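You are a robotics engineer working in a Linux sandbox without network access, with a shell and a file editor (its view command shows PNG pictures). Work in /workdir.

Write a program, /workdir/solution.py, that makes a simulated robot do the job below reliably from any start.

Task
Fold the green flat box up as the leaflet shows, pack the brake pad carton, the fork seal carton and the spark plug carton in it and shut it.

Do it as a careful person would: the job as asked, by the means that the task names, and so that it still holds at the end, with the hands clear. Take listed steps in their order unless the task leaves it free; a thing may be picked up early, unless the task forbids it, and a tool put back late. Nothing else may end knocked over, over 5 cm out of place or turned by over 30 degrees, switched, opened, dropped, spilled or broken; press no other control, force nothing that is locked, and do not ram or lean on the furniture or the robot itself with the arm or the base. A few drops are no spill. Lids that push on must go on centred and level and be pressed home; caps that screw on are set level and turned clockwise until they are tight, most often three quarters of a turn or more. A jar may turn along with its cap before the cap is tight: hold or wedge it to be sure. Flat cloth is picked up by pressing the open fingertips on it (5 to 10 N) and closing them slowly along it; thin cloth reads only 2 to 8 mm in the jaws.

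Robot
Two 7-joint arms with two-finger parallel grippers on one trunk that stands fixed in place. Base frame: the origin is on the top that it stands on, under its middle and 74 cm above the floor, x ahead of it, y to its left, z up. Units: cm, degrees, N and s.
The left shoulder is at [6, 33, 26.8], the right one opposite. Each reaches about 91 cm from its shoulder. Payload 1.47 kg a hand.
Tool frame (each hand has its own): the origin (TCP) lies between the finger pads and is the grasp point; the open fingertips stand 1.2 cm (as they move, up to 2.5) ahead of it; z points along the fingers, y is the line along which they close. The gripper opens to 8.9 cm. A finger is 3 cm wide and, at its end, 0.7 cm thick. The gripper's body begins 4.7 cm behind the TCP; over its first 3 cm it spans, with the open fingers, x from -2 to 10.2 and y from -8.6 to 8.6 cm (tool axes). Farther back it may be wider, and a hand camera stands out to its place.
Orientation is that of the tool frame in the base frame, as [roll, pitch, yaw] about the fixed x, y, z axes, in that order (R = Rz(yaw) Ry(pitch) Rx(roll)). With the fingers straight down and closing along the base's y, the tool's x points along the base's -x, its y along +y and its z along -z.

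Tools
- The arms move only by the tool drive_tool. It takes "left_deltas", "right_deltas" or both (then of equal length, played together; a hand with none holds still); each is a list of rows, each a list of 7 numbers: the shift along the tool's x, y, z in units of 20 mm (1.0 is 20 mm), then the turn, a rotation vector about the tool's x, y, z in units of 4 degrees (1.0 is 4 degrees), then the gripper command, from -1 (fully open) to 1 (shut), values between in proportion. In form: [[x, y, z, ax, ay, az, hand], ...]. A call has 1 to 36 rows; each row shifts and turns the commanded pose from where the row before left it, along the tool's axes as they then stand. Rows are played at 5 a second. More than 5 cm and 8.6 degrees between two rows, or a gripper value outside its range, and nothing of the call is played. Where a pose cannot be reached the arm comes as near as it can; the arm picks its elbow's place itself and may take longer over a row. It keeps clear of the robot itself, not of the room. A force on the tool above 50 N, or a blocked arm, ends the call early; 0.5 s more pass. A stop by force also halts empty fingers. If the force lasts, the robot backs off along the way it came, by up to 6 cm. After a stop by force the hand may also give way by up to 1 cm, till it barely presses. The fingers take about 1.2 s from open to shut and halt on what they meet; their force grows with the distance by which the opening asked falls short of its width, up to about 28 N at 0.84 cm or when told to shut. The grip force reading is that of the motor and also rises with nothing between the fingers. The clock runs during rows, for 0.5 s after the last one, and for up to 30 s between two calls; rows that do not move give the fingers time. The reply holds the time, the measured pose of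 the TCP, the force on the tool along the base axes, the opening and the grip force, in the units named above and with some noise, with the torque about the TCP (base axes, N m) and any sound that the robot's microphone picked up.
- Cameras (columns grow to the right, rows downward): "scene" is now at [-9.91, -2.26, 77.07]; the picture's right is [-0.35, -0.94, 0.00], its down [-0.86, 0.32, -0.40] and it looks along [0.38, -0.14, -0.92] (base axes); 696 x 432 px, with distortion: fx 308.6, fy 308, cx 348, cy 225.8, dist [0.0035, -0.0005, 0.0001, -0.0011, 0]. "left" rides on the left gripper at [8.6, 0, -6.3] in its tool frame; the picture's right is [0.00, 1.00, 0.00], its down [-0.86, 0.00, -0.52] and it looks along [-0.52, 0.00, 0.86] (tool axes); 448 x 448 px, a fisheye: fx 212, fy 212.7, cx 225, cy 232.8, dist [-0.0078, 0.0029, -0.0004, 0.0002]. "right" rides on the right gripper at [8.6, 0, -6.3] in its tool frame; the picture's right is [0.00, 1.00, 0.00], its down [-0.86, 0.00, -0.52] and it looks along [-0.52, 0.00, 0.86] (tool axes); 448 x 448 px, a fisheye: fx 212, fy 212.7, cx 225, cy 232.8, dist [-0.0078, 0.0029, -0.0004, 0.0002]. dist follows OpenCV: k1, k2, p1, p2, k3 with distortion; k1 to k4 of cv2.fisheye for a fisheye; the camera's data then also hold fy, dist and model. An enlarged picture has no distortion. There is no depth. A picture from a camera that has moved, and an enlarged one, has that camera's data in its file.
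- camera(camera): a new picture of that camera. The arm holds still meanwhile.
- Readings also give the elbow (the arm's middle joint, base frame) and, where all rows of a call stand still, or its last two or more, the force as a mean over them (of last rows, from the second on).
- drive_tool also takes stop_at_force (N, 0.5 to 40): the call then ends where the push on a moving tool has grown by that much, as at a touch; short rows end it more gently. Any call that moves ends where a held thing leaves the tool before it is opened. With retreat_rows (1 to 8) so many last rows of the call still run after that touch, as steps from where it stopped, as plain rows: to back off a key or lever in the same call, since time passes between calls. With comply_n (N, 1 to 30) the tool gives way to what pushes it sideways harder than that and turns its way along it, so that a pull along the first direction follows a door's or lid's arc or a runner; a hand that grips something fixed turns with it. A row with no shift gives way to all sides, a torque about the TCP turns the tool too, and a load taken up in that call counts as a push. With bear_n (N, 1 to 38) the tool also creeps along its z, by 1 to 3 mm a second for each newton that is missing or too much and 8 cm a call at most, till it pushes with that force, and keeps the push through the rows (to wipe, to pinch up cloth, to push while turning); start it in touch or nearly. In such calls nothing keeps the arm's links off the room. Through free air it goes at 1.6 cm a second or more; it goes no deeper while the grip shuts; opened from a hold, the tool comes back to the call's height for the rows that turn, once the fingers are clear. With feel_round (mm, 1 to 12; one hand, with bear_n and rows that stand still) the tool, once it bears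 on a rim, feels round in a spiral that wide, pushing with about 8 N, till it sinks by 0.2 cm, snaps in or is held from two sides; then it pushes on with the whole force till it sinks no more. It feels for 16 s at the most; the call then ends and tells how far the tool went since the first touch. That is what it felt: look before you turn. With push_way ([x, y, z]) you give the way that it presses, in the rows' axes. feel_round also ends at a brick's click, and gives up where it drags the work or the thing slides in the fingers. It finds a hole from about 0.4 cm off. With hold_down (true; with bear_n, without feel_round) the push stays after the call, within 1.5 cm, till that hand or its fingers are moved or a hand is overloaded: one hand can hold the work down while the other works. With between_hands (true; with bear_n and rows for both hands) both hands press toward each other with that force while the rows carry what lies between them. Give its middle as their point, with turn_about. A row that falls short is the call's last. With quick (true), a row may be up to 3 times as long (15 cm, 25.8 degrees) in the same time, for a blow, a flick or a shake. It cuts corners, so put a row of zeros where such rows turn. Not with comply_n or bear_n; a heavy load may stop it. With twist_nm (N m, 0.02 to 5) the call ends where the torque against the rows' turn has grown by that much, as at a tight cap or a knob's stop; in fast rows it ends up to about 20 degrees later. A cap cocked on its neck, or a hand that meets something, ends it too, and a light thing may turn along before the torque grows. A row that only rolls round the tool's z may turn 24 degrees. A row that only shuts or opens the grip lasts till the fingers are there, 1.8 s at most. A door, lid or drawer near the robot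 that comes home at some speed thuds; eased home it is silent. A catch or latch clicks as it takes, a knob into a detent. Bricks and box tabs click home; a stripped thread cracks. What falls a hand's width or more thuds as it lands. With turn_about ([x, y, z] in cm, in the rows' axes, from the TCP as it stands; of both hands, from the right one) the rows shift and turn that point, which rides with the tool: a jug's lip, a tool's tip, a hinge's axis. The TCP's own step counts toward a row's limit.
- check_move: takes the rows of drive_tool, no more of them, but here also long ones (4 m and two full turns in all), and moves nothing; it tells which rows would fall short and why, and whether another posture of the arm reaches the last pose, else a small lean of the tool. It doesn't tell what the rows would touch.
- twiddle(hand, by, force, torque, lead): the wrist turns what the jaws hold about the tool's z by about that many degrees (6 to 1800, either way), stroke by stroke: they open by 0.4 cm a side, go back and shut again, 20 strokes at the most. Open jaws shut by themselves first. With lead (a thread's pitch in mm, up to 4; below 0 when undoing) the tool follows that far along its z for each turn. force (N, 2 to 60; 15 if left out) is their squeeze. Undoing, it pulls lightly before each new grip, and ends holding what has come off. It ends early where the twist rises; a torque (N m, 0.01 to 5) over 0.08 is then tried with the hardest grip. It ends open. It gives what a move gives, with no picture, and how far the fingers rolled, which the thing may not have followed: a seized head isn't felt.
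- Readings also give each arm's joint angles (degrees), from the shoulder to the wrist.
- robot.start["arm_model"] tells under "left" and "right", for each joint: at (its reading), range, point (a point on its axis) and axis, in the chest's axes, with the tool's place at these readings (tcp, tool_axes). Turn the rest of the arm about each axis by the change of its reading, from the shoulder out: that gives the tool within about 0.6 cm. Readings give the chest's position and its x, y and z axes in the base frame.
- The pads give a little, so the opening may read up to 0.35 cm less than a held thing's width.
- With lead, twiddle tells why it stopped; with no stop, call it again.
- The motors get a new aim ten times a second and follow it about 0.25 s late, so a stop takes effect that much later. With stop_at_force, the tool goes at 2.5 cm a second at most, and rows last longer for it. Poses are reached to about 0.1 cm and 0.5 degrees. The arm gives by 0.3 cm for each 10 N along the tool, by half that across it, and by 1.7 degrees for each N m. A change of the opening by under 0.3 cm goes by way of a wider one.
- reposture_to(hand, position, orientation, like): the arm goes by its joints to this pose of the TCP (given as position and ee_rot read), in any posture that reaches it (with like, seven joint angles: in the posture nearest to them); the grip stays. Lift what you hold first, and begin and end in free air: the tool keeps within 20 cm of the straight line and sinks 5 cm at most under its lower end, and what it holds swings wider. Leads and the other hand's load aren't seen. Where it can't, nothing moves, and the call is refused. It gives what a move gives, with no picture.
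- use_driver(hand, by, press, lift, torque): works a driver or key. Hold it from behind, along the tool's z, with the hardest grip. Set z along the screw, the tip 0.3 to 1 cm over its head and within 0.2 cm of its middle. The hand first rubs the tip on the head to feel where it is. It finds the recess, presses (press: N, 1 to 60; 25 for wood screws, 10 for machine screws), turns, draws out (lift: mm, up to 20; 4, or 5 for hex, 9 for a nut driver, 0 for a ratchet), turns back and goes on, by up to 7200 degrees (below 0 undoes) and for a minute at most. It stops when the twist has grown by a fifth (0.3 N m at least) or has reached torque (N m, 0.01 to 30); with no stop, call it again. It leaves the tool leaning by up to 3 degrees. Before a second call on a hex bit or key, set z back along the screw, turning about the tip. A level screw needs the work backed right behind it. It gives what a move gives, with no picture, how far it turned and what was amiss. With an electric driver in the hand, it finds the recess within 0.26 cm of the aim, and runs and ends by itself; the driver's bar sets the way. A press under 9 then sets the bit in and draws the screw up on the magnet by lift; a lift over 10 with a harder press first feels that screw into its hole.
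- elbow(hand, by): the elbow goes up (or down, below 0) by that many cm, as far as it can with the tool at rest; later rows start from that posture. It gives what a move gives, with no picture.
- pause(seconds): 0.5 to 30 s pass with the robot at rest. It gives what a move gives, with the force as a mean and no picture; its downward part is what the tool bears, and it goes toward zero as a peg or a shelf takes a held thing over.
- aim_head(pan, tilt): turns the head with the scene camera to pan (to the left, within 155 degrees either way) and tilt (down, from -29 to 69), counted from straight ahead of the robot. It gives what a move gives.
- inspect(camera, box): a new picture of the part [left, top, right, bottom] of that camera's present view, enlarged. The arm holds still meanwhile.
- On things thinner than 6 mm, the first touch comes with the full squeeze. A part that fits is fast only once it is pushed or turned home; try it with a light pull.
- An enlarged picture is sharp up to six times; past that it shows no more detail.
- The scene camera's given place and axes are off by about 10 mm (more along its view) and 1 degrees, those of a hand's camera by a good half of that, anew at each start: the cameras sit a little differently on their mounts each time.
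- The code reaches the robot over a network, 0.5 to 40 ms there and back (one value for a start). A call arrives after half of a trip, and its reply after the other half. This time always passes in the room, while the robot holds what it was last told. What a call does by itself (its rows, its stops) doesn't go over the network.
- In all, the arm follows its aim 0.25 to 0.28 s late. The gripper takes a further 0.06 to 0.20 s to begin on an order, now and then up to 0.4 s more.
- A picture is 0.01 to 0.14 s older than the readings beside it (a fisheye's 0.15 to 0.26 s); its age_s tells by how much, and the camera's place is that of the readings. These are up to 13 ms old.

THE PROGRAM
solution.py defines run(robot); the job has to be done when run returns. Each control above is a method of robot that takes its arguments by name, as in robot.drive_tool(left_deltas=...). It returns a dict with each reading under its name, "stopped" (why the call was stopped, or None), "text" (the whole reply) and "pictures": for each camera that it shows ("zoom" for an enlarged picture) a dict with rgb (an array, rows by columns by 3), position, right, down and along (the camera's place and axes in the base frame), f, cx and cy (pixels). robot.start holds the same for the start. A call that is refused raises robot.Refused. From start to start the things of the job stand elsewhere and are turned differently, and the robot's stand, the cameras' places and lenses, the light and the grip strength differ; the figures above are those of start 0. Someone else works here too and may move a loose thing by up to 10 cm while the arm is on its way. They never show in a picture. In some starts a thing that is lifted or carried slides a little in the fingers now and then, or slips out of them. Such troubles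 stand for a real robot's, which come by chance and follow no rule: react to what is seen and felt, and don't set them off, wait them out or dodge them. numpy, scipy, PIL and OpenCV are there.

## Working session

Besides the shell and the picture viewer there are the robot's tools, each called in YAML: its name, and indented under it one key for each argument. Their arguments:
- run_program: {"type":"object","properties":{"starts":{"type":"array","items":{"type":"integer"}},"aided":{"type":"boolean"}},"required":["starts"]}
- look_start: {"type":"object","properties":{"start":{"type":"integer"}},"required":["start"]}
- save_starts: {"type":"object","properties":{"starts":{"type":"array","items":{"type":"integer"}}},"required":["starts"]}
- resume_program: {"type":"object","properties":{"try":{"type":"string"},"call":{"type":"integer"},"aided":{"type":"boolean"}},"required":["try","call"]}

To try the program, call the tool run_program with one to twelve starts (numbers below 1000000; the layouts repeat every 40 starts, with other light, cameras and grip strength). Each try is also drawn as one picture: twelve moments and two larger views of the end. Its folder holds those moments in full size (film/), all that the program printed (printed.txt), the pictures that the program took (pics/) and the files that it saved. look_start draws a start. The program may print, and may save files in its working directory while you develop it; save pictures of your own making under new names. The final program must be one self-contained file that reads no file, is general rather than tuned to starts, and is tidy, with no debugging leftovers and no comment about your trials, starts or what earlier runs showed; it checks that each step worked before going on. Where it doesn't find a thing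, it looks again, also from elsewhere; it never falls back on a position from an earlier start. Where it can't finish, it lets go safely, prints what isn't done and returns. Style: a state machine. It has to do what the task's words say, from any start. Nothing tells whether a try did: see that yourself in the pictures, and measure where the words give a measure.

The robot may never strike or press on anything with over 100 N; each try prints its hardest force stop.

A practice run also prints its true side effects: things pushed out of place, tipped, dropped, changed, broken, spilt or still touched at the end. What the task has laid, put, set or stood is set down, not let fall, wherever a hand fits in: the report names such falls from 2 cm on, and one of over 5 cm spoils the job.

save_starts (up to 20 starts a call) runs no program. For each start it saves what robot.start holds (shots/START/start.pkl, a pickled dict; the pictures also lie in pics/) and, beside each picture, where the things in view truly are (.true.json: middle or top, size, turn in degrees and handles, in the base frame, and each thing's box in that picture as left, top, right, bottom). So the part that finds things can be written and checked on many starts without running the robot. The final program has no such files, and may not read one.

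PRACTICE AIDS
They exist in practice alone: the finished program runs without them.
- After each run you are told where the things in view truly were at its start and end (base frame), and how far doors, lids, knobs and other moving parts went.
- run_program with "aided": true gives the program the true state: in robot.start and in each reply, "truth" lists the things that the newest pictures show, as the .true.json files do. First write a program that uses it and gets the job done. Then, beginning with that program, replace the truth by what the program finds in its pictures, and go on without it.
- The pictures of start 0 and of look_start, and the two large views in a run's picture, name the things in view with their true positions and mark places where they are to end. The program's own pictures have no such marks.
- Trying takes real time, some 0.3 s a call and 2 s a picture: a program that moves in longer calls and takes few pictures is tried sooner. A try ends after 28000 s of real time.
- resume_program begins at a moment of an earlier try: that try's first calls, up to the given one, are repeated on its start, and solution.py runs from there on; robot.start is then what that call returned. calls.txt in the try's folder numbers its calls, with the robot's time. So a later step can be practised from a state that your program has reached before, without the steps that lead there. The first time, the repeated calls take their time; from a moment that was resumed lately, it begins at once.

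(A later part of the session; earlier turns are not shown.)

```bash
cd /workdir; cat src/a_head.py src/b_arm.py
```

```text
"""Fold a flat mailer box, pack three cartons in it and shut it, with two arms.

Units are cm, degrees and N. The box frame has its origin under the middle of the box's floor,
Y towards the lid and X to the right of that.
"""
import itertools
import re
from dataclasses import dataclass

import cv2
import numpy as np
from scipy import ndimage, optimize, sparse
from scipy.sparse.csgraph import dijkstra
from scipy.spatial.transform import Rotation

HANDS = ('left', 'right')
OTHER = {'left': 'right', 'right': 'left'}
UP = np.array([0., 0., 1.])


class Trouble(Exception):
    """A step did not work."""


# ---------------------------------------------------------------- geometry

def vec(*values):
    return np.array(values, float)


def norm(v):
    return np.sqrt(np.einsum('...i,...i', v, v))


def sin(degrees):
    return np.sin(np.radians(degrees))


def cos(degrees):
    return np.cos(np.radians(degrees))


def wrap(degrees):
    return (degrees + 180) % 360 - 180


def heading(degrees):
    """The level unit vector with that azimuth."""
    return np.stack([cos(degrees), sin(degrees), np.zeros_like(degrees, float)], -1)


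def azimuth(v):
    return np.degrees(np.arctan2(v[..., 1], v[..., 0]))


def turn(axis, degrees):
    """Rotation matrices about one unit axis."""
    x, y, z = axis
    k = np.array([[0, -z, y], [z, 0, -x], [-y, x, 0]])
    degrees = np.asarray(degrees, float)[..., None, None]
    return np.eye(3) + sin(degrees) * k + (1 - cos(degrees)) * (k @ k)


def spun(points, degrees):
    """Points turned about the vertical."""
    x, y, z = np.moveaxis(points, -1, 0)
    return np.stack(np.broadcast_arrays(cos(degrees) * x - sin(degrees) * y, sin(degrees) * x + cos(degrees) * y, z), -1)


def to_base(place, points):
    """Points of the frame that stands at place (x, y, yaw), in the base frame."""
    place = np.asarray(place, float)
    return spun(points, place[..., 2]) + place * [1, 1, 0]


def from_base(place, points):
    place = np.asarray(place, float)
    return spun(points - place * [1, 1, 0], -place[..., 2])


def attitude(towards, lean=0., camera=0.):
    """Fingers down, the hand's body leaning towards an azimuth, its camera so far round from that."""
    return turn(UP, towards) @ turn([0, 1, 0], lean) @ turn(UP, camera) @ np.diag([1., -1., -1.])


def beyond(a, b):
    """The signed distance from a square corner, of points that lie so far outside its two sides."""
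    return np.sqrt(np.maximum(a, 0) ** 2 + np.maximum(b, 0) ** 2) + np.minimum(np.maximum(a, b), 0)


# ---------------------------------------------------------------- arms and what stands in their way

OPEN = 8.9
TIP = 0.65      # thickness of a fingertip
HAND_BALLS = np.array([  # x, y, z in the tool frame, radius, and share in the opening; the first four are the fingers
    [0, 0, 0.9, 1.6, 0.5], [0, 0, 0.9, 1.6, -0.5], [0, 0, -1.8, 1.9, 0.5], [0, 0, -1.8, 1.9, -0.5],
    [0, 2, -4, 1.9, 0.45], [0, -2, -4, 1.9, -0.45], [0, 3.2, -7.5, 2.8, 0.2], [0, -3.2, -7.5, 2.8, -0.2],
    [7.8, 0, -7.8, 3.2, 0], [3.5, 0, -9, 3.5, 0], [-3.5, 0, -12, 3.2, 0], [0, 0, -13, 5, 0], [0, 0, -19, 5, 0],
    [0, 0, -24.7, 5.5, 0]])
ARM_RADII = np.r_[HAND_BALLS[:, 3], 7, 7, 5.5, 6.5, 10, 7, 7, 10]


def finger_length(width):
    """How far the fingertips stand ahead of the TCP."""
    return np.sqrt(30.25 - (width / 2 - 0.9) ** 2) - 2.98


class Arm:
    """Kinematics of one arm, for many postures at once."""

    def __init__(self, start, hand):
        model = start['arm_model'][hand]
        axes, chest = np.array(start['chest axes']).T, np.array(start['chest position'])
        self.zero = np.array(model['at'])
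        self.low, self.high = np.array(model['range']).T
        self.points = np.array(model['point']) @ axes.T + chest
        self.axes = np.array(model['axis']) @ axes.T
        self.axes /= norm(self.axes)[:, None]
        self.tcp = axes @ model['tcp'] + chest
        self.tool = Rotation.from_matrix(axes @ np.array(model['tool_axes']).T).as_matrix()
        self.foot = self.points[0] * [1, 1, 0]
        self.sense = np.sign(self.axes[0, 2])

    def frames(self, q):
        """The tool's position and axes, and a point and the axis of each joint."""
        q = np.asarray(q, float)
        rotation, shift, points, axes = np.broadcast_to(np.eye(3), q.shape[:-1] + (3, 3)), 0., [], []
        for i in range(7):
            points.append(rotation @ self.points[i] + shift)
            axes.append(rotation @ self.axes[i])
            rotation = rotation @ turn(self.axes[i], q[..., i] - self.zero[i])
            shift = points[-1] - rotation @ self.points[i]
        return rotation @ self.tcp + shift, rotation @ self.tool, np.stack(points, -2), np.stack(axes, -2)

    def guess(self, position, rotation, swivel=0.):
        """An elbow-up posture that roughly suits a pose."""
        reach = position - 20 * rotation[..., 2] - self.foot
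        q = np.zeros(reach.shape[:-1] + (7,)) + [0, 20, swivel, 105, 0, 55, 0]
        q[..., 0] = self.sense * azimuth(reach) - swivel
        _, tool, _, axes = self.frames(q)
        q[..., 6] = np.degrees(np.arctan2((np.cross(tool[..., 0], rotation[..., 0]) * axes[..., 6, :]).sum(-1),
                                          (tool[..., 0] * rotation[..., 0]).sum(-1)))
        return q

    def solve(self, position, rotation, q, rounds=10):
        """The posture next to q that reaches a pose, and by how much it misses."""
        for i in range(rounds + 1):
            at, tool, points, axes = self.frames(q)
            error = np.concatenate([position - at, 12.5 * np.cross(tool, rotation, axis=-2).sum(-1)], -1)
            if i == rounds or norm(error).max() < 0.01:
                return q, norm(error)
            error *= np.minimum(1, 15 / (norm(error) + 1e-9))[..., None]
            slope = np.concatenate([np.cross(axes, at[..., None, :] - points), 25 * axes], -1)
            push = np.linalg.solve(slope.swapaxes(-1, -2) @ slope + 3 * np.eye(6), error[..., None])
            q = q + np.degrees(slope @ push)[..., 0]

    def follow(self, poses, swivel=0., q=None):
        """Postures along a run of poses (first axis), and the least slack that they leave."""
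        fresh = q is None
        q = self.guess(*poses[0][:2], swivel) if fresh else q
        postures, slack = [], np.inf
        for position, rotation, *_ in poses:
            q, miss = self.solve(position, rotation, q, 6 if postures else 10)
            if not postures and fresh:
                q = np.concatenate([q[..., :6], wrap(q[..., 6:])], -1)
            limits = np.minimum(q - self.low, self.high - q).min(-1) - 4
            stretched = np.minimum(q[..., 3] - 42, q[..., 5] - 6)      # elbow and wrist stay bent
            slack = np.minimum(slack, np.where(miss < 0.3, np.minimum(limits, stretched) / 3, -10 - miss))
            postures.append(q)
        return np.array(postures), slack

    def balls(self, q, width=0.):
        """Middles of the balls (ARM_RADII) that enclose the hand and the arm."""
        at, tool, points, axes = self.frames(q)
        shoulder, upper, elbow, wrist = (points[..., i, :] for i in (1, 2, 3, 5))
        links = [wrist - back * self.sense * axes[..., 4, :] for back in (0, 9, 18, 27)] + [elbow]
        links += [upper + share * (shoulder - upper) for share in (0.33, 0.67, 1)]
        spread = np.multiply.outer(width, np.outer(HAND_BALLS[:, 4], [0, 1, 0]))
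        hand = at[..., None, :] + (HAND_BALLS[:, :3] + spread) @ tool.swapaxes(-1, -2)
        return np.concatenate([hand, np.stack(links, -2)], -2)


def distances(points, others):
    """The distance of each point from each of the others."""
    squares = (points ** 2).sum(-1)[..., None] + (others ** 2).sum(-1)[..., None, :] - 2 * points @ others.swapaxes(-1, -2)
    return np.sqrt(np.maximum(squares, 0))


def gap_between(balls, others):
    return (distances(balls, others) - ARM_RADII[:, None] - ARM_RADII).min((-1, -2))


@dataclass
class Room:
    """The table and the leaflet, in a frame whose Y runs towards the wall."""
    yaw: float
    low: np.ndarray         # the table's corners
    high: np.ndarray
    leaflet: np.ndarray     # its place in the base frame
    feet: list              # where the arms stand

    def inside(self, points):
        """How far within the table's edge the points lie."""
        x, y, _ = np.moveaxis(spun(points, -self.yaw), -1, 0)
        return -beyond(np.maximum(self.low[0] - x, x - self.high[0]), np.maximum(self.low[1] - y, y - self.high[1]))

    def distance(self, points):
        """Distance from the wall with its window sill, the leaflet, the mast and the arms' feet."""
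        z = points[..., 2]
        wall = self.high[1] - points @ heading(self.yaw + 90.)
        x, y, _ = np.abs(np.moveaxis(from_base(self.leaflet, points), -1, 0))
        leaflet = beyond(x - 21, np.maximum((y - 9.5) * 0.941 + z * 0.337, z - 26.5))
        least = np.minimum(np.minimum(wall, beyond(wall - 6.5, np.abs(z - 37.5) - 8.5)), leaflet)
        for foot, radius, height in [(0 * UP, 4.5, 99), (vec(1, 0, 0), 6.5, 20)] + [(foot, 6.5, 20) for foot in self.feet]:
            least = np.minimum(least, beyond(norm(points[..., :2] - foot[:2]) - radius, z - height))
        return least

    def clearance(self, balls, level=0.):
        """The room that an arm leaves; all but the fingers keep above the level."""
        free = (self.distance(balls[..., :-2, :]) - ARM_RADII[:-2]).min(-1)
        own = norm(balls[..., :-7, :] - balls[..., -1:, :]) - ARM_RADII[:-7] - ARM_RADII[-1]
        above = balls[..., 4:, 2] - ARM_RADII[4:] - level + 3
        return np.min([free, own.min(-1) + 2, above.min(-1)], 0)
```

```bash
cd /workdir; cat src/c_body.py
```

```text
# ---------------------------------------------------------------- moving the robot

CLEAR = 9.      # fingertips travel this high, above the walls of the box


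class Body:
    """The robot, with the poses that its hands were last told and the room that it moves in."""

    def __init__(self, robot):
        self.robot, self.reading, self.room, self.clicks = robot, dict(robot.start), None, 0
        self.level = 5.5        # how high the box stands
        self.shyness = 2.       # the arms pass each other with this much more room than other things
        self.arms = {hand: Arm(robot.start, hand) for hand in HANDS}
        self.aim = {hand: self.pose(hand) for hand in HANDS}
        self.width = {hand: self.opening(hand) if self.opening(hand) > 0.7 else 0. for hand in HANDS}

    def call(self, tool, **arguments):
        reply = getattr(self.robot, tool)(**arguments)
        self.reading.update(reply)
        self.clicks += str(reply.get('heard')).count('click')
        return reply

    def pose(self, hand):
        return (np.array(self.reading[hand + '_position'], float),
                Rotation.from_euler('xyz', self.reading[hand + '_ee_rot'], degrees=True).as_matrix())

    def force(self, hand):
        return np.array(self.reading[hand + '_force'], float)

    def opening(self, hand):
        return self.reading[hand + '_gripper_width']

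    def joints(self, hand):
        return np.array(self.reading[hand + '_joint angles'], float)

    def course(self, hand, poses, step):
        """Poses (position, rotation, opening) cut into rows' lengths; None leaves a part as it is."""
        course = [(*self.aim[hand], self.width[hand])]
        for pose in poses:
            position, rotation, width = course[-1]
            goal, facing, opening = (old if new is None else new for old, new in zip(course[-1], pose))
            twist = Rotation.from_matrix(rotation.T @ facing).as_rotvec(degrees=True)
            count = int(np.ceil(max(norm(goal - position) / step, norm(twist) / 6, abs(opening - width) / 1.5, 0.5)))
            jumps = max(1, int(abs(opening - width) / 0.32))    # the gripper cannot make smaller changes directly
            course += [(position + share * (goal - position),
                        rotation @ Rotation.from_rotvec(share * twist, degrees=True).as_matrix(),
                        width + np.ceil(share * jumps) / jumps * (opening - width)) for share in np.arange(1, count + 1) / count]
        return course[1:]

    def rows(self, hand, course):
        """The rows of drive_tool for a course."""
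        rows = []
        for goal, facing, width in course:
            position, rotation = self.aim[hand]
            twist = Rotation.from_matrix(rotation.T @ facing).as_rotvec(degrees=True)
            rows.append(np.r_[(goal - position) @ rotation / 2, twist / 4, np.clip(1 - 2 * width / OPEN, -1, 1)].tolist())
            self.aim[hand], self.width[hand] = (goal, facing), width
        return rows

    def move(self, hand, poses, step=3., carrying=False, **options):
        """Drive a hand through poses.

        Card that slides off a finger counts as a lost load with the robot, so unless the hand is
        carrying something, both hands take up their course again after such a stop."""
        course, other = self.course(hand, poses, step), OTHER[hand]
        while course:
            reply = self.call('drive_tool', **{hand + '_deltas': self.rows(hand, course[:36])}, **options)
            if not reply['stopped']:
                course = course[36:]
                continue
            held = self.aim[other]
            self.aim = {each: self.pose(each) for each in HANDS}
            row = re.search(r'row (\d+).*held thing left', reply['stopped'])
            if carrying or options or not row:
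                raise Trouble(reply['stopped'])
            self.move(other, [(*held, None)])
            course = self.course(hand, course[min(int(row[1]), len(course) - 1):], 4)

    def shift(self, hand, by, step=3., **options):
        self.move(hand, [(self.aim[hand][0] + by, None, None)], step, **options)

    def touch(self, hand, by, force):
        """Shift a hand slowly, but only until it meets something; tells if it did."""
        try:
            self.shift(hand, by, 0.25, stop_at_force=force)
        except Trouble:
            return True
        return False

    def lag(self, hand):
        """What has to be added to a position for the hand to get there."""
        return self.aim[hand][0] - self.pose(hand)[0]

    def press(self, hand, pushes, limit=2.):
        """Advance in small steps until the hand pushes along each way with its force; tells if it does."""
        ways, forces = (np.array(part, float) for part in zip(*pushes))
        start, stiffness = self.aim[hand][0], np.full(len(ways), 30.)
        now = -ways @ self.force(hand)
        for _ in range(10):
            if (np.abs(forces - now) < np.maximum(1.8, 0.15 * forces)).all():
                return True
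            steps = np.clip((forces - now) / stiffness, -0.6, np.where(now > 3, 0.6, 0.3))
            if (ways @ (self.aim[hand][0] - start) > limit).any():
                return False
            self.shift(hand, steps @ ways, 0.35)
            before, now = now, -ways @ self.force(hand)
            learnt = (before > 3) & (np.abs(steps) > 0.1)
            stiffness[learnt] = np.clip((now - before)[learnt] / steps[learnt], 15, 120)
        return False

    def rise(self, hand, more=0., **options):
        """Lift a hand straight up until its fingertips are clear of the box, or higher by so much."""
        short = self.level + more + 6 - self.aim[hand][0][2]
        if short > 0.5:
            self.shift(hand, short * UP, **options)

    def balls(self, hand, postures):
        return self.arms[hand].balls(postures, self.width[hand])

    def refuges(self, hand):
        """Postures that are drawn back towards the arm's foot, in that part of the room where the arm is."""
        arm, now = self.arms[hand], self.joints(hand)
        postures = np.array([[[way, back, 0, elbow, 0, wrist, now[6]]
                              for back, elbow, wrist in ((-25, 95, 110), (-35, 125, 90), (-50, 155, 75))]
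                             for way in np.arange(-60, 136, 15) * arm.sense * np.sign(arm.foot[1])])
        parts = ndimage.label(self.room.clearance(self.balls(hand, postures)) > 3)[0]
        nearest = np.where(parts > 0, np.abs(postures[..., 0] - now[0]), np.inf).argmin()
        return postures[parts == parts.flat[nearest]]

    def aside(self, hand, others):
        """The refuges of an arm, first those that are near it and clear of these postures of the other arm."""
        refuges = self.refuges(hand)
        gap = gap_between(self.balls(hand, refuges)[:, None], self.balls(OTHER[hand], others)).min(1)
        return refuges[np.argsort(np.abs(refuges - self.joints(hand)).max(1) / 30 - np.minimum(gap, 12))]

    def free(self, hand, postures, other):
        """The room that an arm has in postures, with the other arm in its posture."""
        balls = self.balls(hand, postures)
        return np.min([self.room.clearance(balls, self.level), balls[:, :2, 2].min(1) - self.level - 1.5,
                       gap_between(balls, self.balls(OTHER[hand], other)) - self.shyness], 0)

    def route(self, hand, start, goal, other):
        """Postures that lead to the goal past the room and the other arm, or None."""
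        arm, ends = self.arms[hand], np.array([start, goal])
        if gap_between(self.balls(hand, goal), self.balls(OTHER[hand], other)) < 1.2:
            return None
        position, rotation = arm.frames(ends)[:2]
        vias = [arm.solve(position + share * (arm.foot - position) * [1, 1, 0] + UP * np.maximum(0, height - position[:, 2:]),
                          rotation, ends)[0] for share in (0, 0.15, 0.35) for height in (self.level + 8, 28, 42)]
        vias += [np.c_[np.repeat(self.refuges(hand)[:, :6], 2, 0), np.tile(ends[:, 6], len(self.refuges(hand)))]]
        vias = np.clip(np.concatenate(vias), arm.low + 3, arm.high - 3)
        nodes = np.r_[ends, vias[self.free(hand, vias, other) > 1.5]]
        need = np.minimum(self.free(hand, nodes, other) - 0.7, 1.5)
        spans = np.abs((nodes[:, None] - nodes) * [1, 1.5, 1, 1, 0.5, 0.5, 0.4])
        lengths, checked = spans.max(-1) + 0.2 * spans.sum(-1) + 20, set()
        for _ in range(400):
            before, way = dijkstra(lengths, indices=0, return_predecessors=True)[1], [1]
            if before[1] < 0:
                break
            while way[0]:
                way.insert(0, before[way[0]])
            edges = set(zip(way, way[1:])) - checked
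            if not edges:
                return list(nodes[way[1:]])
            for a, b in edges:
                checked |= {(a, b), (b, a)}
                free = self.free(hand, np.linspace(nodes[a], nodes[b], int(lengths[a, b] / 4)), other)
                tight = (np.maximum(3.5 - free, 0) ** 2).sum()
                lengths[a, b] = lengths[b, a] = (lengths[a, b] + tight) * (free.min() >= min(need[a], need[b]))
        return None

    def itineraries(self, goals):
        """Orders in which the arms might go to their goals: at once, or with one or both stepping aside first."""
        for order in itertools.permutations(goals.items()):
            yield order
        for both, rank, hand in itertools.product((False, True), (0, 2, 6), goals):
            other = OTHER[hand]
            way = np.linspace(self.joints(hand), goals[hand], 6)
            first = [(hand, self.aside(hand, self.joints(other)[None])[0])] * both
            yield (first + [(other, self.aside(other, way)[rank])]
                   + [(each, goals[each]) for each in (hand, other) if each in goals])

    def swing(self, hand, goal, halvings=2):
        """Go straight to a posture by the joints, in halves where the robot refuses the whole."""
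        start = self.joints(hand)
        if np.abs(goal - start).max() < 1:
            return
        position, rotation = self.arms[hand].frames(goal)[:2]
        try:
            reply = self.call('reposture_to', hand=hand, position=position.tolist(), like=goal.tolist(),
                              orientation=Rotation.from_matrix(rotation).as_euler('xyz', degrees=True).tolist())
        except self.robot.Refused as refusal:
            if not halvings:
                self.shyness = min(self.shyness + 1.5, 6.5)
                raise Trouble(f'the {hand} arm may not move: {refusal}')
            self.swing(hand, (start + goal) / 2, halvings - 1)
            self.swing(hand, goal, halvings - 1)
            return
        self.aim[hand] = position, rotation
        if reply['stopped']:
            self.aim = {each: self.pose(each) for each in HANDS}
            raise Trouble(f"the {hand} arm was stopped on its way: {reply['stopped']}")

    def travel(self, goals):
        """Bring one arm or both to postures."""
        for hand in HANDS:
            self.rise(hand)
        for stops in self.itineraries(goals):
            at, legs = {hand: self.joints(hand) for hand in HANDS}, []
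            for hand, goal in stops:
                route = self.route(hand, at[hand], goal, at[OTHER[hand]])
                if route is None:
                    break
                at[hand] = goal
                legs += [(hand, posture) for posture in route]
            else:
                for hand, posture in legs:
                    self.swing(hand, posture)
                return
        raise Trouble('the arms find no free way')

    def enter(self, hand, postures):
        """Bring an arm to the first of some postures, and the other one out of the way of them all."""
        other, goals = OTHER[hand], {hand: postures[0]}
        if gap_between(self.balls(hand, postures), self.balls(other, self.joints(other))).min() < 6:
            goals[other] = self.aside(other, postures)[0]
        self.travel(goals)
```

```bash
cd /workdir; cat src/e_steps.py
```

```text
# ---------------------------------------------------------------- the steps of the leaflet

CARD = 0.3
STIFFNESS = 14.     # of an arm across its tool, in N/cm
NOTCH = 0.7     # a step on the back of each finger lies this far behind its tip
SIDE_X, WALL_Y, EAR_Y, LID_Y, WING_X, FLAP_Y, WALL = 9.65, 8.16, 7.81, 12.94, 9.2, 28.24, 4.8


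def along(corners, spacing=3.):
    """Points along a line through corners."""
    corners = np.array(corners, float)
    return np.concatenate([np.linspace(a, b, int(norm(b - a) / spacing) + 1, endpoint=False)
                           for a, b in zip(corners, corners[1:])] + [corners[-1:]])


def mirrored(half, z):
    """Points round an outline, of which the right half is given."""
    return along([(x, y, z) for x, y in half + [(-x, y) for x, y in half[::-1]] + half[:1]])


LID_OUTLINE = [(13.2, 18.3), (13.2, 26.2), (8.5, 28.2), (7.5, 32.2)]
FLAT = mirrored([(9.3, -18.4), (14.4, -13), (14.4, 13)] + LID_OUTLINE, 1)
SIDES_UP = mirrored([(9.3, -18.4), (11, -13.7), (11, 13)] + LID_OUTLINE, 1)
FRONT_UP = mirrored([(10, -8.5), (10, 13)] + LID_OUTLINE, 1)
WINGS_UP = mirrored([(10, -8.5), (10, 28.5)], 1)
RIM = mirrored([(SIDE_X, -7.5), (SIDE_X, EAR_Y)], WALL)


def fingers_at(tip, rotation, width=0.):
    """The pose that puts the middle between the fingertips at a point."""
    return tip - rotation[..., 2] * finger_length(width), rotation, width


class Step:
    """One hand presses the card on the table at `hold`, leaning towards `away`; the other works."""
    name, hold, away, weight, brace, grounded = '', None, 0., 15., 0., ()
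    variants = (90, -90)

    def keys(self, variant):
        """The poses, in the box frame, that the working hand has to reach; the first is clear of the box."""
        raise NotImplementedError

    def pairs(self, variant):
        """Further poses of the working hand, each with the pose that the holding hand has then."""
        return []

    def holding(self, places, foot):
        """Attitudes for the holding hand: leaning away from the work, or towards its own arm."""
        away = places[:, 2] + self.away
        inward = wrap(azimuth(foot - to_base(places, self.hold)) - away)
        return [attitude(away + np.clip(inward, -swing, swing), lean, camera) for swing, lean, camera in
                ((45, 28, 180), (90, 45, 180), (0, 22, 90), (0, 22, -90), (75, 28, 90), (75, 28, -90))]

    def perform(self, job):
        raise NotImplementedError


class Fold(Step):
    """Fold a panel that lies flat: prise its edge off the table, then push it over its crease."""
    lean, bulk, grip, brace = 18., TIP, 11., 5.
    prising = 0, 8, 16, 25, 34, 43      # far enough for the crease to take a set

    def __init__(self, name, crease, out, length, angle, hold):
        self.name, self.crease, self.out, self.length, self.angle = name, vec(*crease, 0), out, length, angle
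        self.hold, self.away = vec(*hold, CARD), out + 180
        self.grounded = [self.crease + heading(out) * (length + 1.5)]

    def pose(self, variant, x, z, lean, width=0.):
        """Fingers with their innermost tip edge x out from the crease and z above the table."""
        out = heading(self.out)
        tip = self.crease + x * out + z * UP + (self.bulk + width / 2) * (out * cos(lean) - UP * sin(lean))
        return fingers_at(tip, attitude(self.out, lean, variant), width)

    def corner(self, job):
        """Where (x, z) the innermost tip edge of the working hand is."""
        tip = job.tip() - self.crease
        lean = np.degrees(np.arccos(-job.body.pose(job.stance.worker)[1][2, 2].clip(-1, 1)))
        return vec(tip @ heading(self.out) - self.bulk * cos(lean), tip[2] + self.bulk * sin(lean))

    @staticmethod
    def arc(angle, radius):
        """Where a point of the panel's outer face is (x, z) at a fold angle."""
        return vec(radius * cos(angle) + CARD / 2 * sin(angle), CARD / 2 * (1 - cos(angle)) + radius * sin(angle))

    def edge(self, angle):
        """Where the panel's edge is (x, z) while it is prised up."""
        return self.arc(angle, self.length)

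    def notched(self, edge):
        """Where the tip is (x, z) when the panel's edge sits firmly in the notch on the finger's back."""
        return np.maximum(edge * (1 - 0.4 / norm(edge)) - NOTCH * vec(sin(self.lean), cos(self.lean)), [-99, 0.45])

    def path(self):
        under = [self.notched(self.edge(angle)) for angle in (28, 40, 55)]
        return under + [self.arc(angle, self.length - 1) for angle in np.linspace(70, self.angle, 7)]

    def keys(self, variant):
        path = self.path()
        return [self.pose(variant, self.length + 1.2, CLEAR, 0), self.pose(variant, self.length + 1.2, 0, 0),
                self.pose(variant, self.length + 1.2, 0.5, self.lean),
                self.pose(variant, *max(path, key=lambda point: point[1]), self.lean),
                self.pose(variant, *path[-1], self.lean)]

    def bite(self, job):
        """Wedge a corner of the shut fingers against the panel's edge and lift it by friction; tells if it slipped."""
        body, hand = job.body, job.stance.worker
        inward = -heading(self.out + job.place[2])
        position, rotation, _ = self.pose(job.stance.variant, self.length + 1.2, 0, 0)
        rotation = turn(heading(self.out + 90), -2) @ turn(heading(self.out), -2) @ turn(UP, 3) @ rotation
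        job.approach([(position + 0.6 * UP, rotation, 0.)])
        job.work([(position - 0.1 * UP, rotation, 0.)], 0.15)
        body.press(hand, [(-UP, 3)])
        body.shift(hand, 1.2 * inward, 0.4)
        body.press(hand, [(-UP, 3), (inward, self.grip)], 1.8)
        job.log('edge')
        if -body.force(hand) @ inward < 5:      # the edge stands off the table already
            return False
        for last, angle in zip(self.prising, self.prising[1:]):
            x, z = self.edge(angle) - self.edge(last)
            more = np.clip((self.grip + body.force(hand) @ inward) / STIFFNESS, -0.2, 0.4)
            body.shift(hand, z * UP + (more + 0.1 - x) * inward, 0.3)
            if -body.force(hand) @ inward < 1.5:
                job.log(f'lost {angle}')
                return last < 25
        job.log('prised')
        return False

    def ease_off(self, job):
        """Let the panel sink back gently."""
        x, z = self.corner(job)
        job.work([self.pose(job.stance.variant, self.length + out, height, 0) for out, height in
                  ((0, max(0.4, z / 2.5)), (1.2, 0.6))] if x > self.length - 1 else
                 [self.pose(job.stance.variant, self.length + 1.2, max(z, 0.6), 0)], 0.4)

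    def resisted(self, job, angle):
        """Whether the panel pushes back on the fingers, as it does when they hold it at that angle."""
        job.body.call('pause', seconds=1)
        force = np.array(job.body.reading[job.stance.worker + '_mean force'])
        job.log(f'felt {angle} {force @ (heading(self.out + job.place[2]) * sin(angle) - UP * cos(angle)):.1f}')
        return force @ (heading(self.out + job.place[2]) * sin(angle) - UP * cos(angle)) > 1.5

    def prise(self, job):
        """Leave the panel's edge standing off the table; tells if that seemed to work."""
        slipped = self.bite(job)
        self.ease_off(job)
        return not slipped

    def sweep(self, job):
        """Get the fingers under the panel and take it along its path."""
        variant, path = job.stance.variant, self.path()
        job.approach([self.pose(variant, self.length + 1.2, 0.9, self.lean)])
        job.log('set')
        job.work([self.pose(variant, self.length + x, z, self.lean) for x, z in ((0.7, 0.3), (-0.4, 0.4))], 0.3)
        job.work([self.pose(variant, *point, self.lean) for point in path[:3]], 0.7)
        job.work([self.pose(variant, *point, self.lean) for point in path[3:]])

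    def lift(self, job):
        variant = job.stance.variant
        job.work([self.pose(variant, self.length + 1.2, CLEAR, 0)], 3)
        for _ in range(4):
            if not self.prise(job):
                continue
            self.sweep(job)
            if self.resisted(job, self.angle):
                return
            job.work([self.pose(variant, *self.path()[-1] + [0.5, 2], self.lean), self.pose(variant, 2, CLEAR + 2, self.lean),
                      self.pose(variant, self.length + 2, CLEAR + 2, 0)], 3)
        raise Trouble(f'the {self.name} did not come off the table')

    def perform(self, job):
        variant = job.stance.variant
        self.lift(job)
        x, z = np.clip(self.path()[-1] - self.corner(job), -0.5, 0.5)
        job.body.shift(job.stance.worker, x * heading(self.out + job.place[2]) + z * UP, 0.3)
        job.body.call('pause', seconds=5)
        job.log('held')
        back = [self.arc(angle, self.length - 0.5) for angle in np.linspace(self.angle - 15, self.angle / 2 - 3, 5)]
        job.work([self.pose(variant, *point, self.lean) for point in back + [vec(back[-1][0] + 1.4, CLEAR)]], 2)
        job.log('left')


class Ear(Step):
    """Sweep an ear of a raised side round its upright crease."""
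    variants, angle, weight = (0, 90, 180, -90), 150, 10.

    def __init__(self, name, side, end):
        self.name, self.mirror = name, vec(side, end, 0)
        self.hold, self.away = vec(-2 * side, -2 * end, CARD), azimuth(-self.mirror)

    def pose(self, variant, angle, z=1.5):
        """Shut fingers against the ear's outer face at a fold angle."""
        rotation = attitude(variant)
        outward, behind = vec(-sin(angle), cos(angle), 0) * self.mirror, vec(cos(angle), sin(angle), 0) * self.mirror
        bulk = np.abs(behind @ rotation[:, :2]) @ [1.5, 1.3] + CARD / 2
        return fingers_at(vec(SIDE_X + 0.3, EAR_Y, 0) * self.mirror + 3.3 * outward + bulk * behind + z * UP, rotation)

    def keys(self, variant):
        return [self.pose(variant, -52, CLEAR), self.pose(variant, -52), self.pose(variant, self.angle)]

    def perform(self, job):
        variant = job.stance.variant
        job.approach(self.keys(variant)[:2])
        job.work([self.pose(variant, angle) for angle in np.linspace(-30, self.angle, 12)], 1.8)
        job.body.call('pause', seconds=4)
        job.log('held')
        job.work([self.pose(variant, angle) for angle in np.linspace(self.angle - 20, 65, 4)]
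                 + [self.pose(variant, 65, CLEAR)], 3)
        job.log('left')


class Front(Fold):
    """Raise the front wall, roll its inner half over the ears and pinch the tabs into their slots."""
    grip, weight, prising, spatula = 10., 18., (0, 6, 14, 23, 33, 43, 48), True

    def __init__(self):
        super().__init__('front wall', (0, -WALL_Y), -90., 10.05, 160, (0, 3))

    def edge(self, angle):
        return self.arc(min(angle, 4 + angle / 10), WALL) + self.arc(angle, self.length - WALL)

    def path(self):
        if self.spatula:
            return [self.arc(angle, 7) for angle in (40, 55, 72, 88, 102)] + [vec(-2.7, 6.9), vec(-3.5, 6)]
        curling = [self.notched(self.edge(angle)) for angle in (20, 32, 44, 56)]
        raising = [self.notched(self.arc(angle, 8.9)) for angle in (45, 58)] + [self.arc(angle, 8) for angle in (72, 86, 100)]
        return curling + raising + [vec(-2.7, 7.8), vec(-3.5, 7), vec(-3.5, 6)]

    def prise(self, job):
        """A second bite is needed before a finger fits well under the edge."""
        if not Fold.prise(self, job):
            return False
        job.log('first')
        return Fold.prise(self, job)

    def scooping(self, variant):
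        """The outer finger's pad lifts the inner wall, and with it the front wall."""
        return ([self.astride(variant, x, z, 7, 34) for x, z in ((11.3, 0.65), (9, 0.65), (8.3, 0.9), (7.6, 1.9), (6.6, 2.9))]
                + [self.astride(variant, *self.arc(angle, 7.1), 4, 34) for angle in (36, 50, 64, 78, 90)])

    def sweep(self, job):
        if not self.spatula:
            return Fold.sweep(self, job)
        variant, scooping = job.stance.variant, self.scooping(job.stance.variant)
        job.approach([self.pose(variant, self.length + 2, 7, 0), self.astride(variant, 11.3, 5, 7, 34), self.astride(variant, 11.3, 1.2, 7, 34)])
        job.log('set')
        for pose in scooping:
            job.work([pose], 0.6)
            job.log('scoop')
        job.work([self.astride(variant, x, z, 4, 34) for x, z in ((3, 7), (6.5, 6.5), (9.5, 9), (12, 11))], 2)
        job.approach([self.pose(variant, x, z, self.lean) for x, z in ((10, 11), (9, 4.5))])
        job.log('again')
        job.work([self.pose(variant, *point, self.lean) for point in self.path()])

    def astride(self, variant, x, z, width, lean=38):
        """Open fingers with the tip of the outer pad at (x, z)."""
        return self.pose(variant, x - (width + TIP) * cos(lean), z + (width + TIP) * sin(lean), lean, width)

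    def rolling(self, variant):
        """The outer finger keeps the front wall upright while the inner one turns the inner wall down."""
        return [self.astride(variant, -0.05, z, width, lean) for z, width, lean in
                ((4.1, 3.7, 38), (3.4, 3.7, 28), (3.3, 3.35, 18), (3.2, 3., 8), (2.9, 2.55, 0), (2, 2.55, 0), (1.1, 2.55, 0))]

    def keys(self, variant):
        return super().keys(variant) + self.scooping(variant)[::9] + [
            self.pose(variant, -4.3, 3, 2), self.astride(variant, 0, 4.3, 8.5), self.rolling(variant)[-1]]

    def curl(self, job):
        """Give all three creases a set, so that the open fingers can span the wall."""
        variant = job.stance.variant
        self.lift(job)
        job.begun.add(self)
        for x, z, lean in ((-3.4, 5.2, 18), (-3.3, 4.4, 14), (-4.5, 3.7, 8), (-4.3, 3.0, 2), (-4.1, 2.4, 0)):
            job.work([self.pose(variant, x, z, lean)], 0.6)
            if job.body.force(job.stance.worker)[2] > 20:
                break
        job.log('shut')
        job.work([self.pose(variant, x, z, 14) for x, z in ((-3.8, 4.5), (-3, 7.5), (-1, 10), (1, 11.5))], 1.5)
        job.log('released')

    def roll(self, job):
        """Pinch the inner wall against the front wall and drag it down; tells if it got there."""
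        body, hand, variant = job.body, job.stance.worker, job.stance.variant
        job.approach([self.astride(variant, 8, 9.5, 8.5), self.astride(variant, 3.8, 2.2, 8.5)], 2)
        job.work([self.astride(variant, -0.05, 4.3, 8.5)], 1)
        job.log('up')
        for pose in self.rolling(variant):
            job.work([pose], 1.5)
            job.log('roll')
            if body.opening(hand) > pose[2] + 1.2:
                return False
        job.work([self.astride(variant, 0.1, 1.1, 1.3, 0)])
        for width in job.squeezes:
            job.work([self.pose(variant, -0.35 - TIP - width / 2, 1.1, 0, width)])
            body.call('pause', seconds=1)
            job.log('pinched')
            if body.opening(hand) < 1.1:
                break
        else:
            return False
        body.press(hand, [(-UP, job.drag)], 0.8)
        job.log('dragged')
        return True

    def perform(self, job):
        body, hand, variant = job.body, job.stance.worker, job.stance.variant
        if self not in job.begun:
            self.curl(job)
        for _ in range(4):
            clicks, rolled = body.clicks, self.roll(job)
            body.move(hand, [(None, None, min(OPEN, max(3., body.opening(hand) + 1.5)))])
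            body.rise(hand, 2)
            job.log(f'left {rolled} {body.clicks - clicks}')
            if not rolled:
                continue
            job.approach([self.pose(variant, -0.4 - TIP, z, 0) for z in (CLEAR + 1, 5.8)])
            job.work([self.pose(variant, -0.4 - TIP, 5.1, 0)], 0.2)
            firm = body.press(hand, [(-UP, 10)], 0.8) and body.press(hand, [(-UP, 24)])
            job.log(f'top {firm} {body.clicks - clicks}')
            body.rise(hand, 2)
            if firm and body.clicks > clicks:
                return
        raise Trouble('the tabs of the front wall did not click')


class Pack(Step):
    """Lay the cartons on the box's floor."""
    name = 'cartons'

    def keys(self, variant):
        return [fingers_at(vec(x, 0, z), attitude(variant), 7) for x, z in ((0, CLEAR + 3), (-5, 1), (5, 1))]


class Lid(Fold):
    """Crease the back wall by a wing, push it up with the lid, and bring the lid down while the other hand tucks its flap in."""
    variants = (1, -1)      # the wing that is used
    lean, bulk, brace = 15., 1.5, 0.

    def __init__(self):
        super().__init__('lid', (0, WALL_Y), 90., FLAP_Y - WALL_Y + CARD / 2, 110, (2.7, -2.6))
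        self.hold[2] += 2.2

    def pose(self, variant, x, z, lean, width=0.):
        return super().pose(0, x, z, lean, width)

    def holding(self, places, foot):
        return [attitude(places[:, 2] - 90, 20)]

    @staticmethod
    def by_wing(side, wall, lid, width, short=0.):
        """Fingers astride a wing, with the back wall and the lid at fold angles, drawn back by so much."""
        tip, rotation = vec(side * WING_X, 20.5, 1.5), attitude(90, 20)
        for y, angle in ((LID_Y, lid), (WALL_Y, wall)):
            hinge, fold = vec(0, y, CARD / 2), turn([1, 0, 0], angle)
            tip, rotation = hinge + fold @ (tip - hinge), fold @ rotation
        return fingers_at(tip - short * rotation[:, 2], rotation, width)

    @staticmethod
    def in_front(y, z, lean=0.):
        """The holding hand before the box, with the edge of its tips that is next to the lid at (y, z)."""
        return fingers_at(vec(0, y - 1.5 * cos(lean), z - 1.5 * sin(lean)), attitude(-90, lean))

    def over(self, angle, radius):
        """Fingers on the lid, once the back wall stands; the lid is shut at 180 degrees."""
        x, z = vec(0, WALL) + self.arc(angle, radius)
        heel = 3 * max(0, sin(self.lean) - cos(self.lean) * sin(angle))     # on a level lid, the tips' other edge touches first
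        return self.pose(0, x, z + heel, self.lean)

    def path(self):
        below = 2.8 * vec(sin(self.lean), cos(self.lean))
        return [self.edge(angle) - below for angle in np.linspace(12, 72, 7)] + [self.arc(84, 17.6)]

    def keys(self, variant):
        return [self.by_wing(variant, 0, 0, 3, CLEAR), self.by_wing(variant, 0, 0, 0), self.by_wing(variant, 60, -18, 0),
                self.pose(variant, self.length + 2.5, 1.5, self.lean)]

    def pairs(self, variant):
        return [(self.over(110, 12), self.in_front(-7.1, 5.5, 20)), (self.over(172, 8), self.in_front(-7, 5.3, 8)),
                (self.over(180, 11), self.in_front(-11, 6.4, 8))]

    def crease_wall(self, job):
        """Lift the lid by a wing until the back wall's crease has a set."""
        side = job.stance.variant
        job.approach([self.by_wing(side, 0, 0, 3.2, short) for short in (CLEAR, 3.5)])
        job.work([self.by_wing(side, 0, 0, width) for width in (3.2, 0)], 1.5)
        job.watch('pinched')
        job.work([self.by_wing(side, wall, lid, 0) for wall, lid in ((15, 0), (30, -3), (45, -10), (60, -18))])
        job.body.call('pause', seconds=2)
        job.log('wall')
        job.work([self.by_wing(side, wall, lid, 0) for wall, lid in ((48, -8), (36, -2))])
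        job.work([self.by_wing(side, 36, -2, 3.2, short) for short in (0, CLEAR)], 2)
        job.log('let go')

    def stand_on_wall(self, job, poses):
        """Bring the holding hand down on the top of the front wall."""
        body, holder = job.body, OTHER[job.stance.worker]
        lag = body.lag(holder)
        body.move(holder, [(position + lag, *rest) for position, *rest in (placed(job.place, pose) for pose in poses)], 0.6)
        body.shift(holder, -0.6 * UP, 0.15)
        body.press(holder, [(-UP, 14)], 1.)
        job.log('on wall', holder)

    def step_back(self, job, poses):
        holder = OTHER[job.stance.worker]
        job.body.shift(holder, 0.8 * UP)
        job.body.move(holder, [placed(job.place, pose) for pose in poses])

    def perform(self, job):
        body, hand = job.body, job.stance.worker
        self.crease_wall(job)
        body.shift(OTHER[hand], 4 * UP)
        self.step_back(job, [self.in_front(-7.1, 7.5, 20)])
        self.stand_on_wall(job, [self.in_front(-7.1, 5.85, 20)])
        job.work([self.pose(0, self.length + 2.5, z, self.lean) for z in (19, 1.5)], 3)
        job.work([self.pose(0, *point, self.lean) for point in self.path()], 1.5)
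        job.log('raised')
        job.work([self.over(angle, radius) for angle, radius in ((96, 12.8), (110, 12), (122, 9.5), (135, 7))], 1.2)
        job.log('135')
        self.step_back(job, [self.in_front(-10.4, 6.6, 20), self.in_front(-10.4, 6.4)])
        job.work([self.over(angle, radius) for angle, radius in ((147, 5.2), (157, 4.2))], 0.6)
        job.watch('157')
        self.stand_on_wall(job, [self.in_front(-9, 6.3), self.in_front(-6.85, 5.65, 8)])
        job.watch('tucked')
        for angle, radius in ((159, 6), (162, 7), (165, 7.5), (168, 8), (171, 8), (173, 8)):
            job.work([self.over(angle, radius)], 0.5)
            job.log(f'{angle}')
            if body.force(hand)[2] > 16:
                break
        job.watch('entered')
        self.step_back(job, [self.in_front(-11, 6.4, 8)])
        job.log('alone')
        for radius in (9.5, 11):
            job.work([self.over(177, radius)], 0.5)
        body.press(hand, [(-UP, 12)], 1.2)
        job.log('pressed')
        body.call('pause', seconds=3)
        body.shift(hand, UP, 0.3)
        job.log('up 1')
        body.shift(hand, 3 * UP, 0.6)
        job.watch('up 4')
        job.let_go()
        body.call('pause', seconds=20)
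        job.watch('later')


STAGES = [  # the card's outline before each stage, and the stage's steps, whose order is free
    (FLAT, [Fold('left side', (-SIDE_X, 0), 180., WALL, 152, (2, 0)), Fold('right side', (SIDE_X, 0), 0., WALL, 152, (-2, 0))]),
    (SIDES_UP, [Ear('left front ear', -1, -1), Ear('right front ear', 1, -1),
                Ear('left back ear', -1, 1), Ear('right back ear', 1, 1)]),
    (SIDES_UP, [Front()]),
    (FRONT_UP, [Fold('left lid wing', (-WING_X, 22.2), 180., 4., 163, (2, 21)),
                Fold('right lid wing', (WING_X, 22.2), 0., 4., 163, (-2, 21)),
                Fold('lid flap', (0, FLAP_Y), 90., 3.96, 106, (0, 18))]),
    (WINGS_UP, [Pack()]),
    (WINGS_UP, [Lid()])]



def outline_before(step):
    return next(outline for outline, steps in STAGES if step in steps)
```

```bash
cd /workdir; cat src/f_plan.py
```

```text
# ---------------------------------------------------------------- choosing places and postures

AMPLE = 4.      # more room than this is no better
NO_ROOM = -9.


def placed(places, pose):
    """A pose of the box frame in the base frame, for one place of the box or many."""
    position, rotation, width = pose
    return to_base(places, position), turn(UP, np.asarray(places)[..., 2]) @ rotation, width


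def reach(body, hand, poses, swivel=0.):
    """The room that an arm leaves along poses, and its postures and balls there."""
    postures, slack = body.arms[hand].follow(poses, swivel)
    widths = np.reshape([pose[2] for pose in poses], (-1,) + (1,) * (postures.ndim - 2))
    balls = body.arms[hand].balls(postures, widths)
    return np.minimum(slack, body.room.clearance(balls).min(0)), postures, balls


@dataclass
class Stance:
    """How the arms stand for a step, and the room that this leaves."""
    room: float = NO_ROOM
    worker: str = None
    variant: float = None
    posture: np.ndarray = None
    hold: np.ndarray = None
    hold_posture: np.ndarray = None


def stances(body, step, places, swivels=(0.,)):
    """The roomiest stance for a step at each place of the box."""
    best, room = [Stance()] * len(places), np.full(len(places), NO_ROOM)
    spot = None if step.hold is None else to_base(places, step.hold)
    for worker, variant, swivel in itertools.product(HANDS, step.variants, swivels):
        held = len(step.keys(variant))
        keys = [placed(places, pose) for pose in step.keys(variant) + [pair[0] for pair in step.pairs(variant)]]
        far = np.array([norm((position - body.arms[worker].foot)[:, :2]) for position, _, _ in keys])
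        near = np.flatnonzero((room < AMPLE) & (far.max(0) < 82) & (far.min(0) > 14))
        if not len(near):
            continue
        free, postures, balls = reach(body, worker, [(key[0][near], key[1][near], key[2]) for key in keys], swivel)
        if spot is None:
            for i, k in zip(near, range(len(near))):
                if free[k] > room[i]:
                    room[i], best[i] = free[k], Stance(free[k], worker, variant, postures[0, k])
            continue
        for rotation in step.holding(places, body.arms[OTHER[worker]].foot):
            ks = np.flatnonzero((free > np.maximum(room[near], -1)) & (room[near] < AMPLE))
            if not len(ks):
                break
            where = near[ks]
            poses = [fingers_at(spot[where] + UP * height, rotation[where]) for height in (CLEAR, 0)]
            poses += [placed(places[where], pair[1]) for pair in step.pairs(variant)]
            left, holding, hold_balls = reach(body, OTHER[worker], poses, swivel)
            hand = from_base(places[where, None], hold_balls[1, :, 4:len(HAND_BALLS)])
            rim = (distances(hand, RIM) - HAND_BALLS[4:, 3:4]).min((-1, -2))
            mine, its = [0, *range(len(keys))], [0] + [1] * held + list(range(2, len(poses)))
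            gap = gap_between(balls[mine][:, ks], hold_balls[its])
            left = np.min([left, free[ks], 2 * rim + 2, gap[0] - 2, gap.min(0) + 1], 0)
            for j in np.flatnonzero(left > room[where]):
                room[where[j]] = left[j]
                best[where[j]] = Stance(left[j], worker, variant, postures[0, ks[j]], rotation[where[j]], holding[0, j])
    return best


def footing(room, outline, places, pressed=()):
    """How well the card lies at places: clear of everything, and on the table where it is pressed."""
    def spread(points):
        return to_base(places[:, None], np.array(points))
    pressed = [(x, y, 0) for x in (-7, 7) for y in (-6, 12)] + list(pressed)
    return np.min([room.distance(spread(outline)).min(1) + 1.5, room.inside(spread(outline)).min(1) + 14,
                   room.inside(spread(pressed)).min(1)], 0)


class Chart:
    """Places of the box on a grid: how well each step can be done at each, and the ways between them."""
    move_cost = 40.

    def __init__(self, body, yaw):
        self.body = body
        axes = np.arange(9, 70, 3.), np.arange(-69, 70, 3.), yaw + np.arange(-180, 180, 10.)
        self.places = np.stack(np.meshgrid(*axes, indexing='ij'), -1).reshape(-1, 3)
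        self.index = np.arange(len(self.places)).reshape([len(axis) for axis in axes])
        self.far = np.array([norm(self.places[:, :2] - arm.foot[:2]) for arm in body.arms.values()])
        self.footings = [footing(body.room, outline, self.places) for outline, _ in STAGES]
        self.costs = {step: self.rate(step, outline, free)
                      for (outline, steps), free in zip(STAGES, self.footings) for step in steps}

    def rate(self, step, outline, free):
        """The cost of doing a step at each place; every other place of the grid is looked at."""
        fit = np.flatnonzero((free > 1) & (self.far.max(0) < 95) & (np.indices(self.index.shape).sum(0).ravel() % 2 == 0))
        room = np.minimum(step_footing(self.body.room, step, outline, self.places[fit]), AMPLE)
        fit, room = fit[room > 1], room[room > 1]
        room = np.minimum(room, [stance.room for stance in stances(self.body, step, self.places[fit])])
        cost = np.full(len(self.places), np.inf)
        cost[fit] = np.where(room > 0, 8 * (AMPLE - room) ** 2, np.inf)
        return cost

    def links(self, stage, turning):
        """Neighbouring places (from, to) and the cost of sliding the card between them."""
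        toll = 1 + 4 * np.maximum(3 - self.footings[stage], 0) ** 2 + np.maximum(self.far.min(0) - 62, 0) ** 2
        index = self.index
        pairs = [(index[1:], index[:-1], 3), (index[:, 1:], index[:, :-1], 3),
                 (index[1:, 1:], index[:-1, :-1], 4.2), (index[1:, :-1], index[:-1, 1:], 4.2)]
        pairs += [(index, np.roll(index, 1, 2), 3)] * turning
        a, b, length = (np.concatenate([np.broadcast_to(pair[i], pair[0].shape).ravel() for pair in pairs]) for i in range(3))
        return np.r_[a, b], np.r_[b, a], np.tile(length * (toll[a] + toll[b]) / 4, 2)

    def nearest(self, place):
        return np.argmin(norm(self.places[:, :2] - place[:2]) + np.abs(wrap(self.places[:, 2] - place[2])))

    def plan(self, done, place):
        """The steps that remain, each with the places that lead to the one where it is done."""
        count = len(self.places)
        start = np.where(np.arange(count) == self.nearest(place), 0., np.inf)
        states, trail = {frozenset(done): start}, {}
        for stage, (_, steps) in enumerate(STAGES):
            for _ in set(steps) - set(done):
                following = {}
                for state, cost in states.items():
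                    a, b, length = self.links(stage, bool(state))
                    seeds = np.flatnonzero(np.isfinite(cost))
                    graph = sparse.csr_matrix((np.r_[length, cost[seeds] + self.move_cost],
                                               (np.r_[a, np.full(len(seeds), count)], np.r_[b, seeds])), (count + 1,) * 2)
                    moved, before = (part[:count] for part in dijkstra(graph, indices=count, return_predecessors=True))
                    for step in (step for step in steps if step not in state):
                        total = np.minimum(cost, moved) + self.costs[step]
                        trail.setdefault(state | {step}, []).append((total, step, cost <= moved, before))
                        following[state | {step}] = np.minimum(following.get(state | {step}, np.inf), total)
                states = following
        (state, cost), = states.items()
        if not np.isfinite(cost.min()):
            raise Trouble('there is no place on the table where the arms can do all the steps')
        plan, at = [], cost.argmin()
        while state in trail:
            _, step, stayed, before = min(trail[state], key=lambda option: option[0][at])
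            way = [at]
            while not stayed[at] and before[way[0]] != count:
                way.insert(0, before[way[0]])
            plan.insert(0, (step, self.places[way]))
            state, at = state - {step}, way[0]
        return plan


def step_footing(room, step, outline, places):
    pressed = list(step.grounded) + ([] if step.hold is None else [step.hold])
    return footing(room, outline, places, pressed)


def stepped(corners):
    """Places, close together, along straight moves between places."""
    way = [corners[0]]
    for corner in corners[1:]:
        change = np.r_[corner[:2] - way[-1][:2], wrap(corner[2] - way[-1][2])]
        count = int(max(norm(change[:2]) / 1.5, abs(change[2]) / 4)) + 1
        way += list(way[-1] + np.outer(np.arange(1, count + 1) / count, change))
    return np.array(way)


def straightened(room, outline, corners):
    """A way through places that leaves out the corners that it can."""
    kept, i = [corners[0]], 0
    while i < len(corners) - 1:
        for j in range(len(corners) - 1, i, -1):
            least = min(footing(room, outline, np.array(corners[i:j + 1])).min(), 3)
            if footing(room, outline, stepped([corners[i], corners[j]])).min() > least - 0.3:
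                break
        kept.append(corners[j])
        i = j
    return stepped(kept)
```

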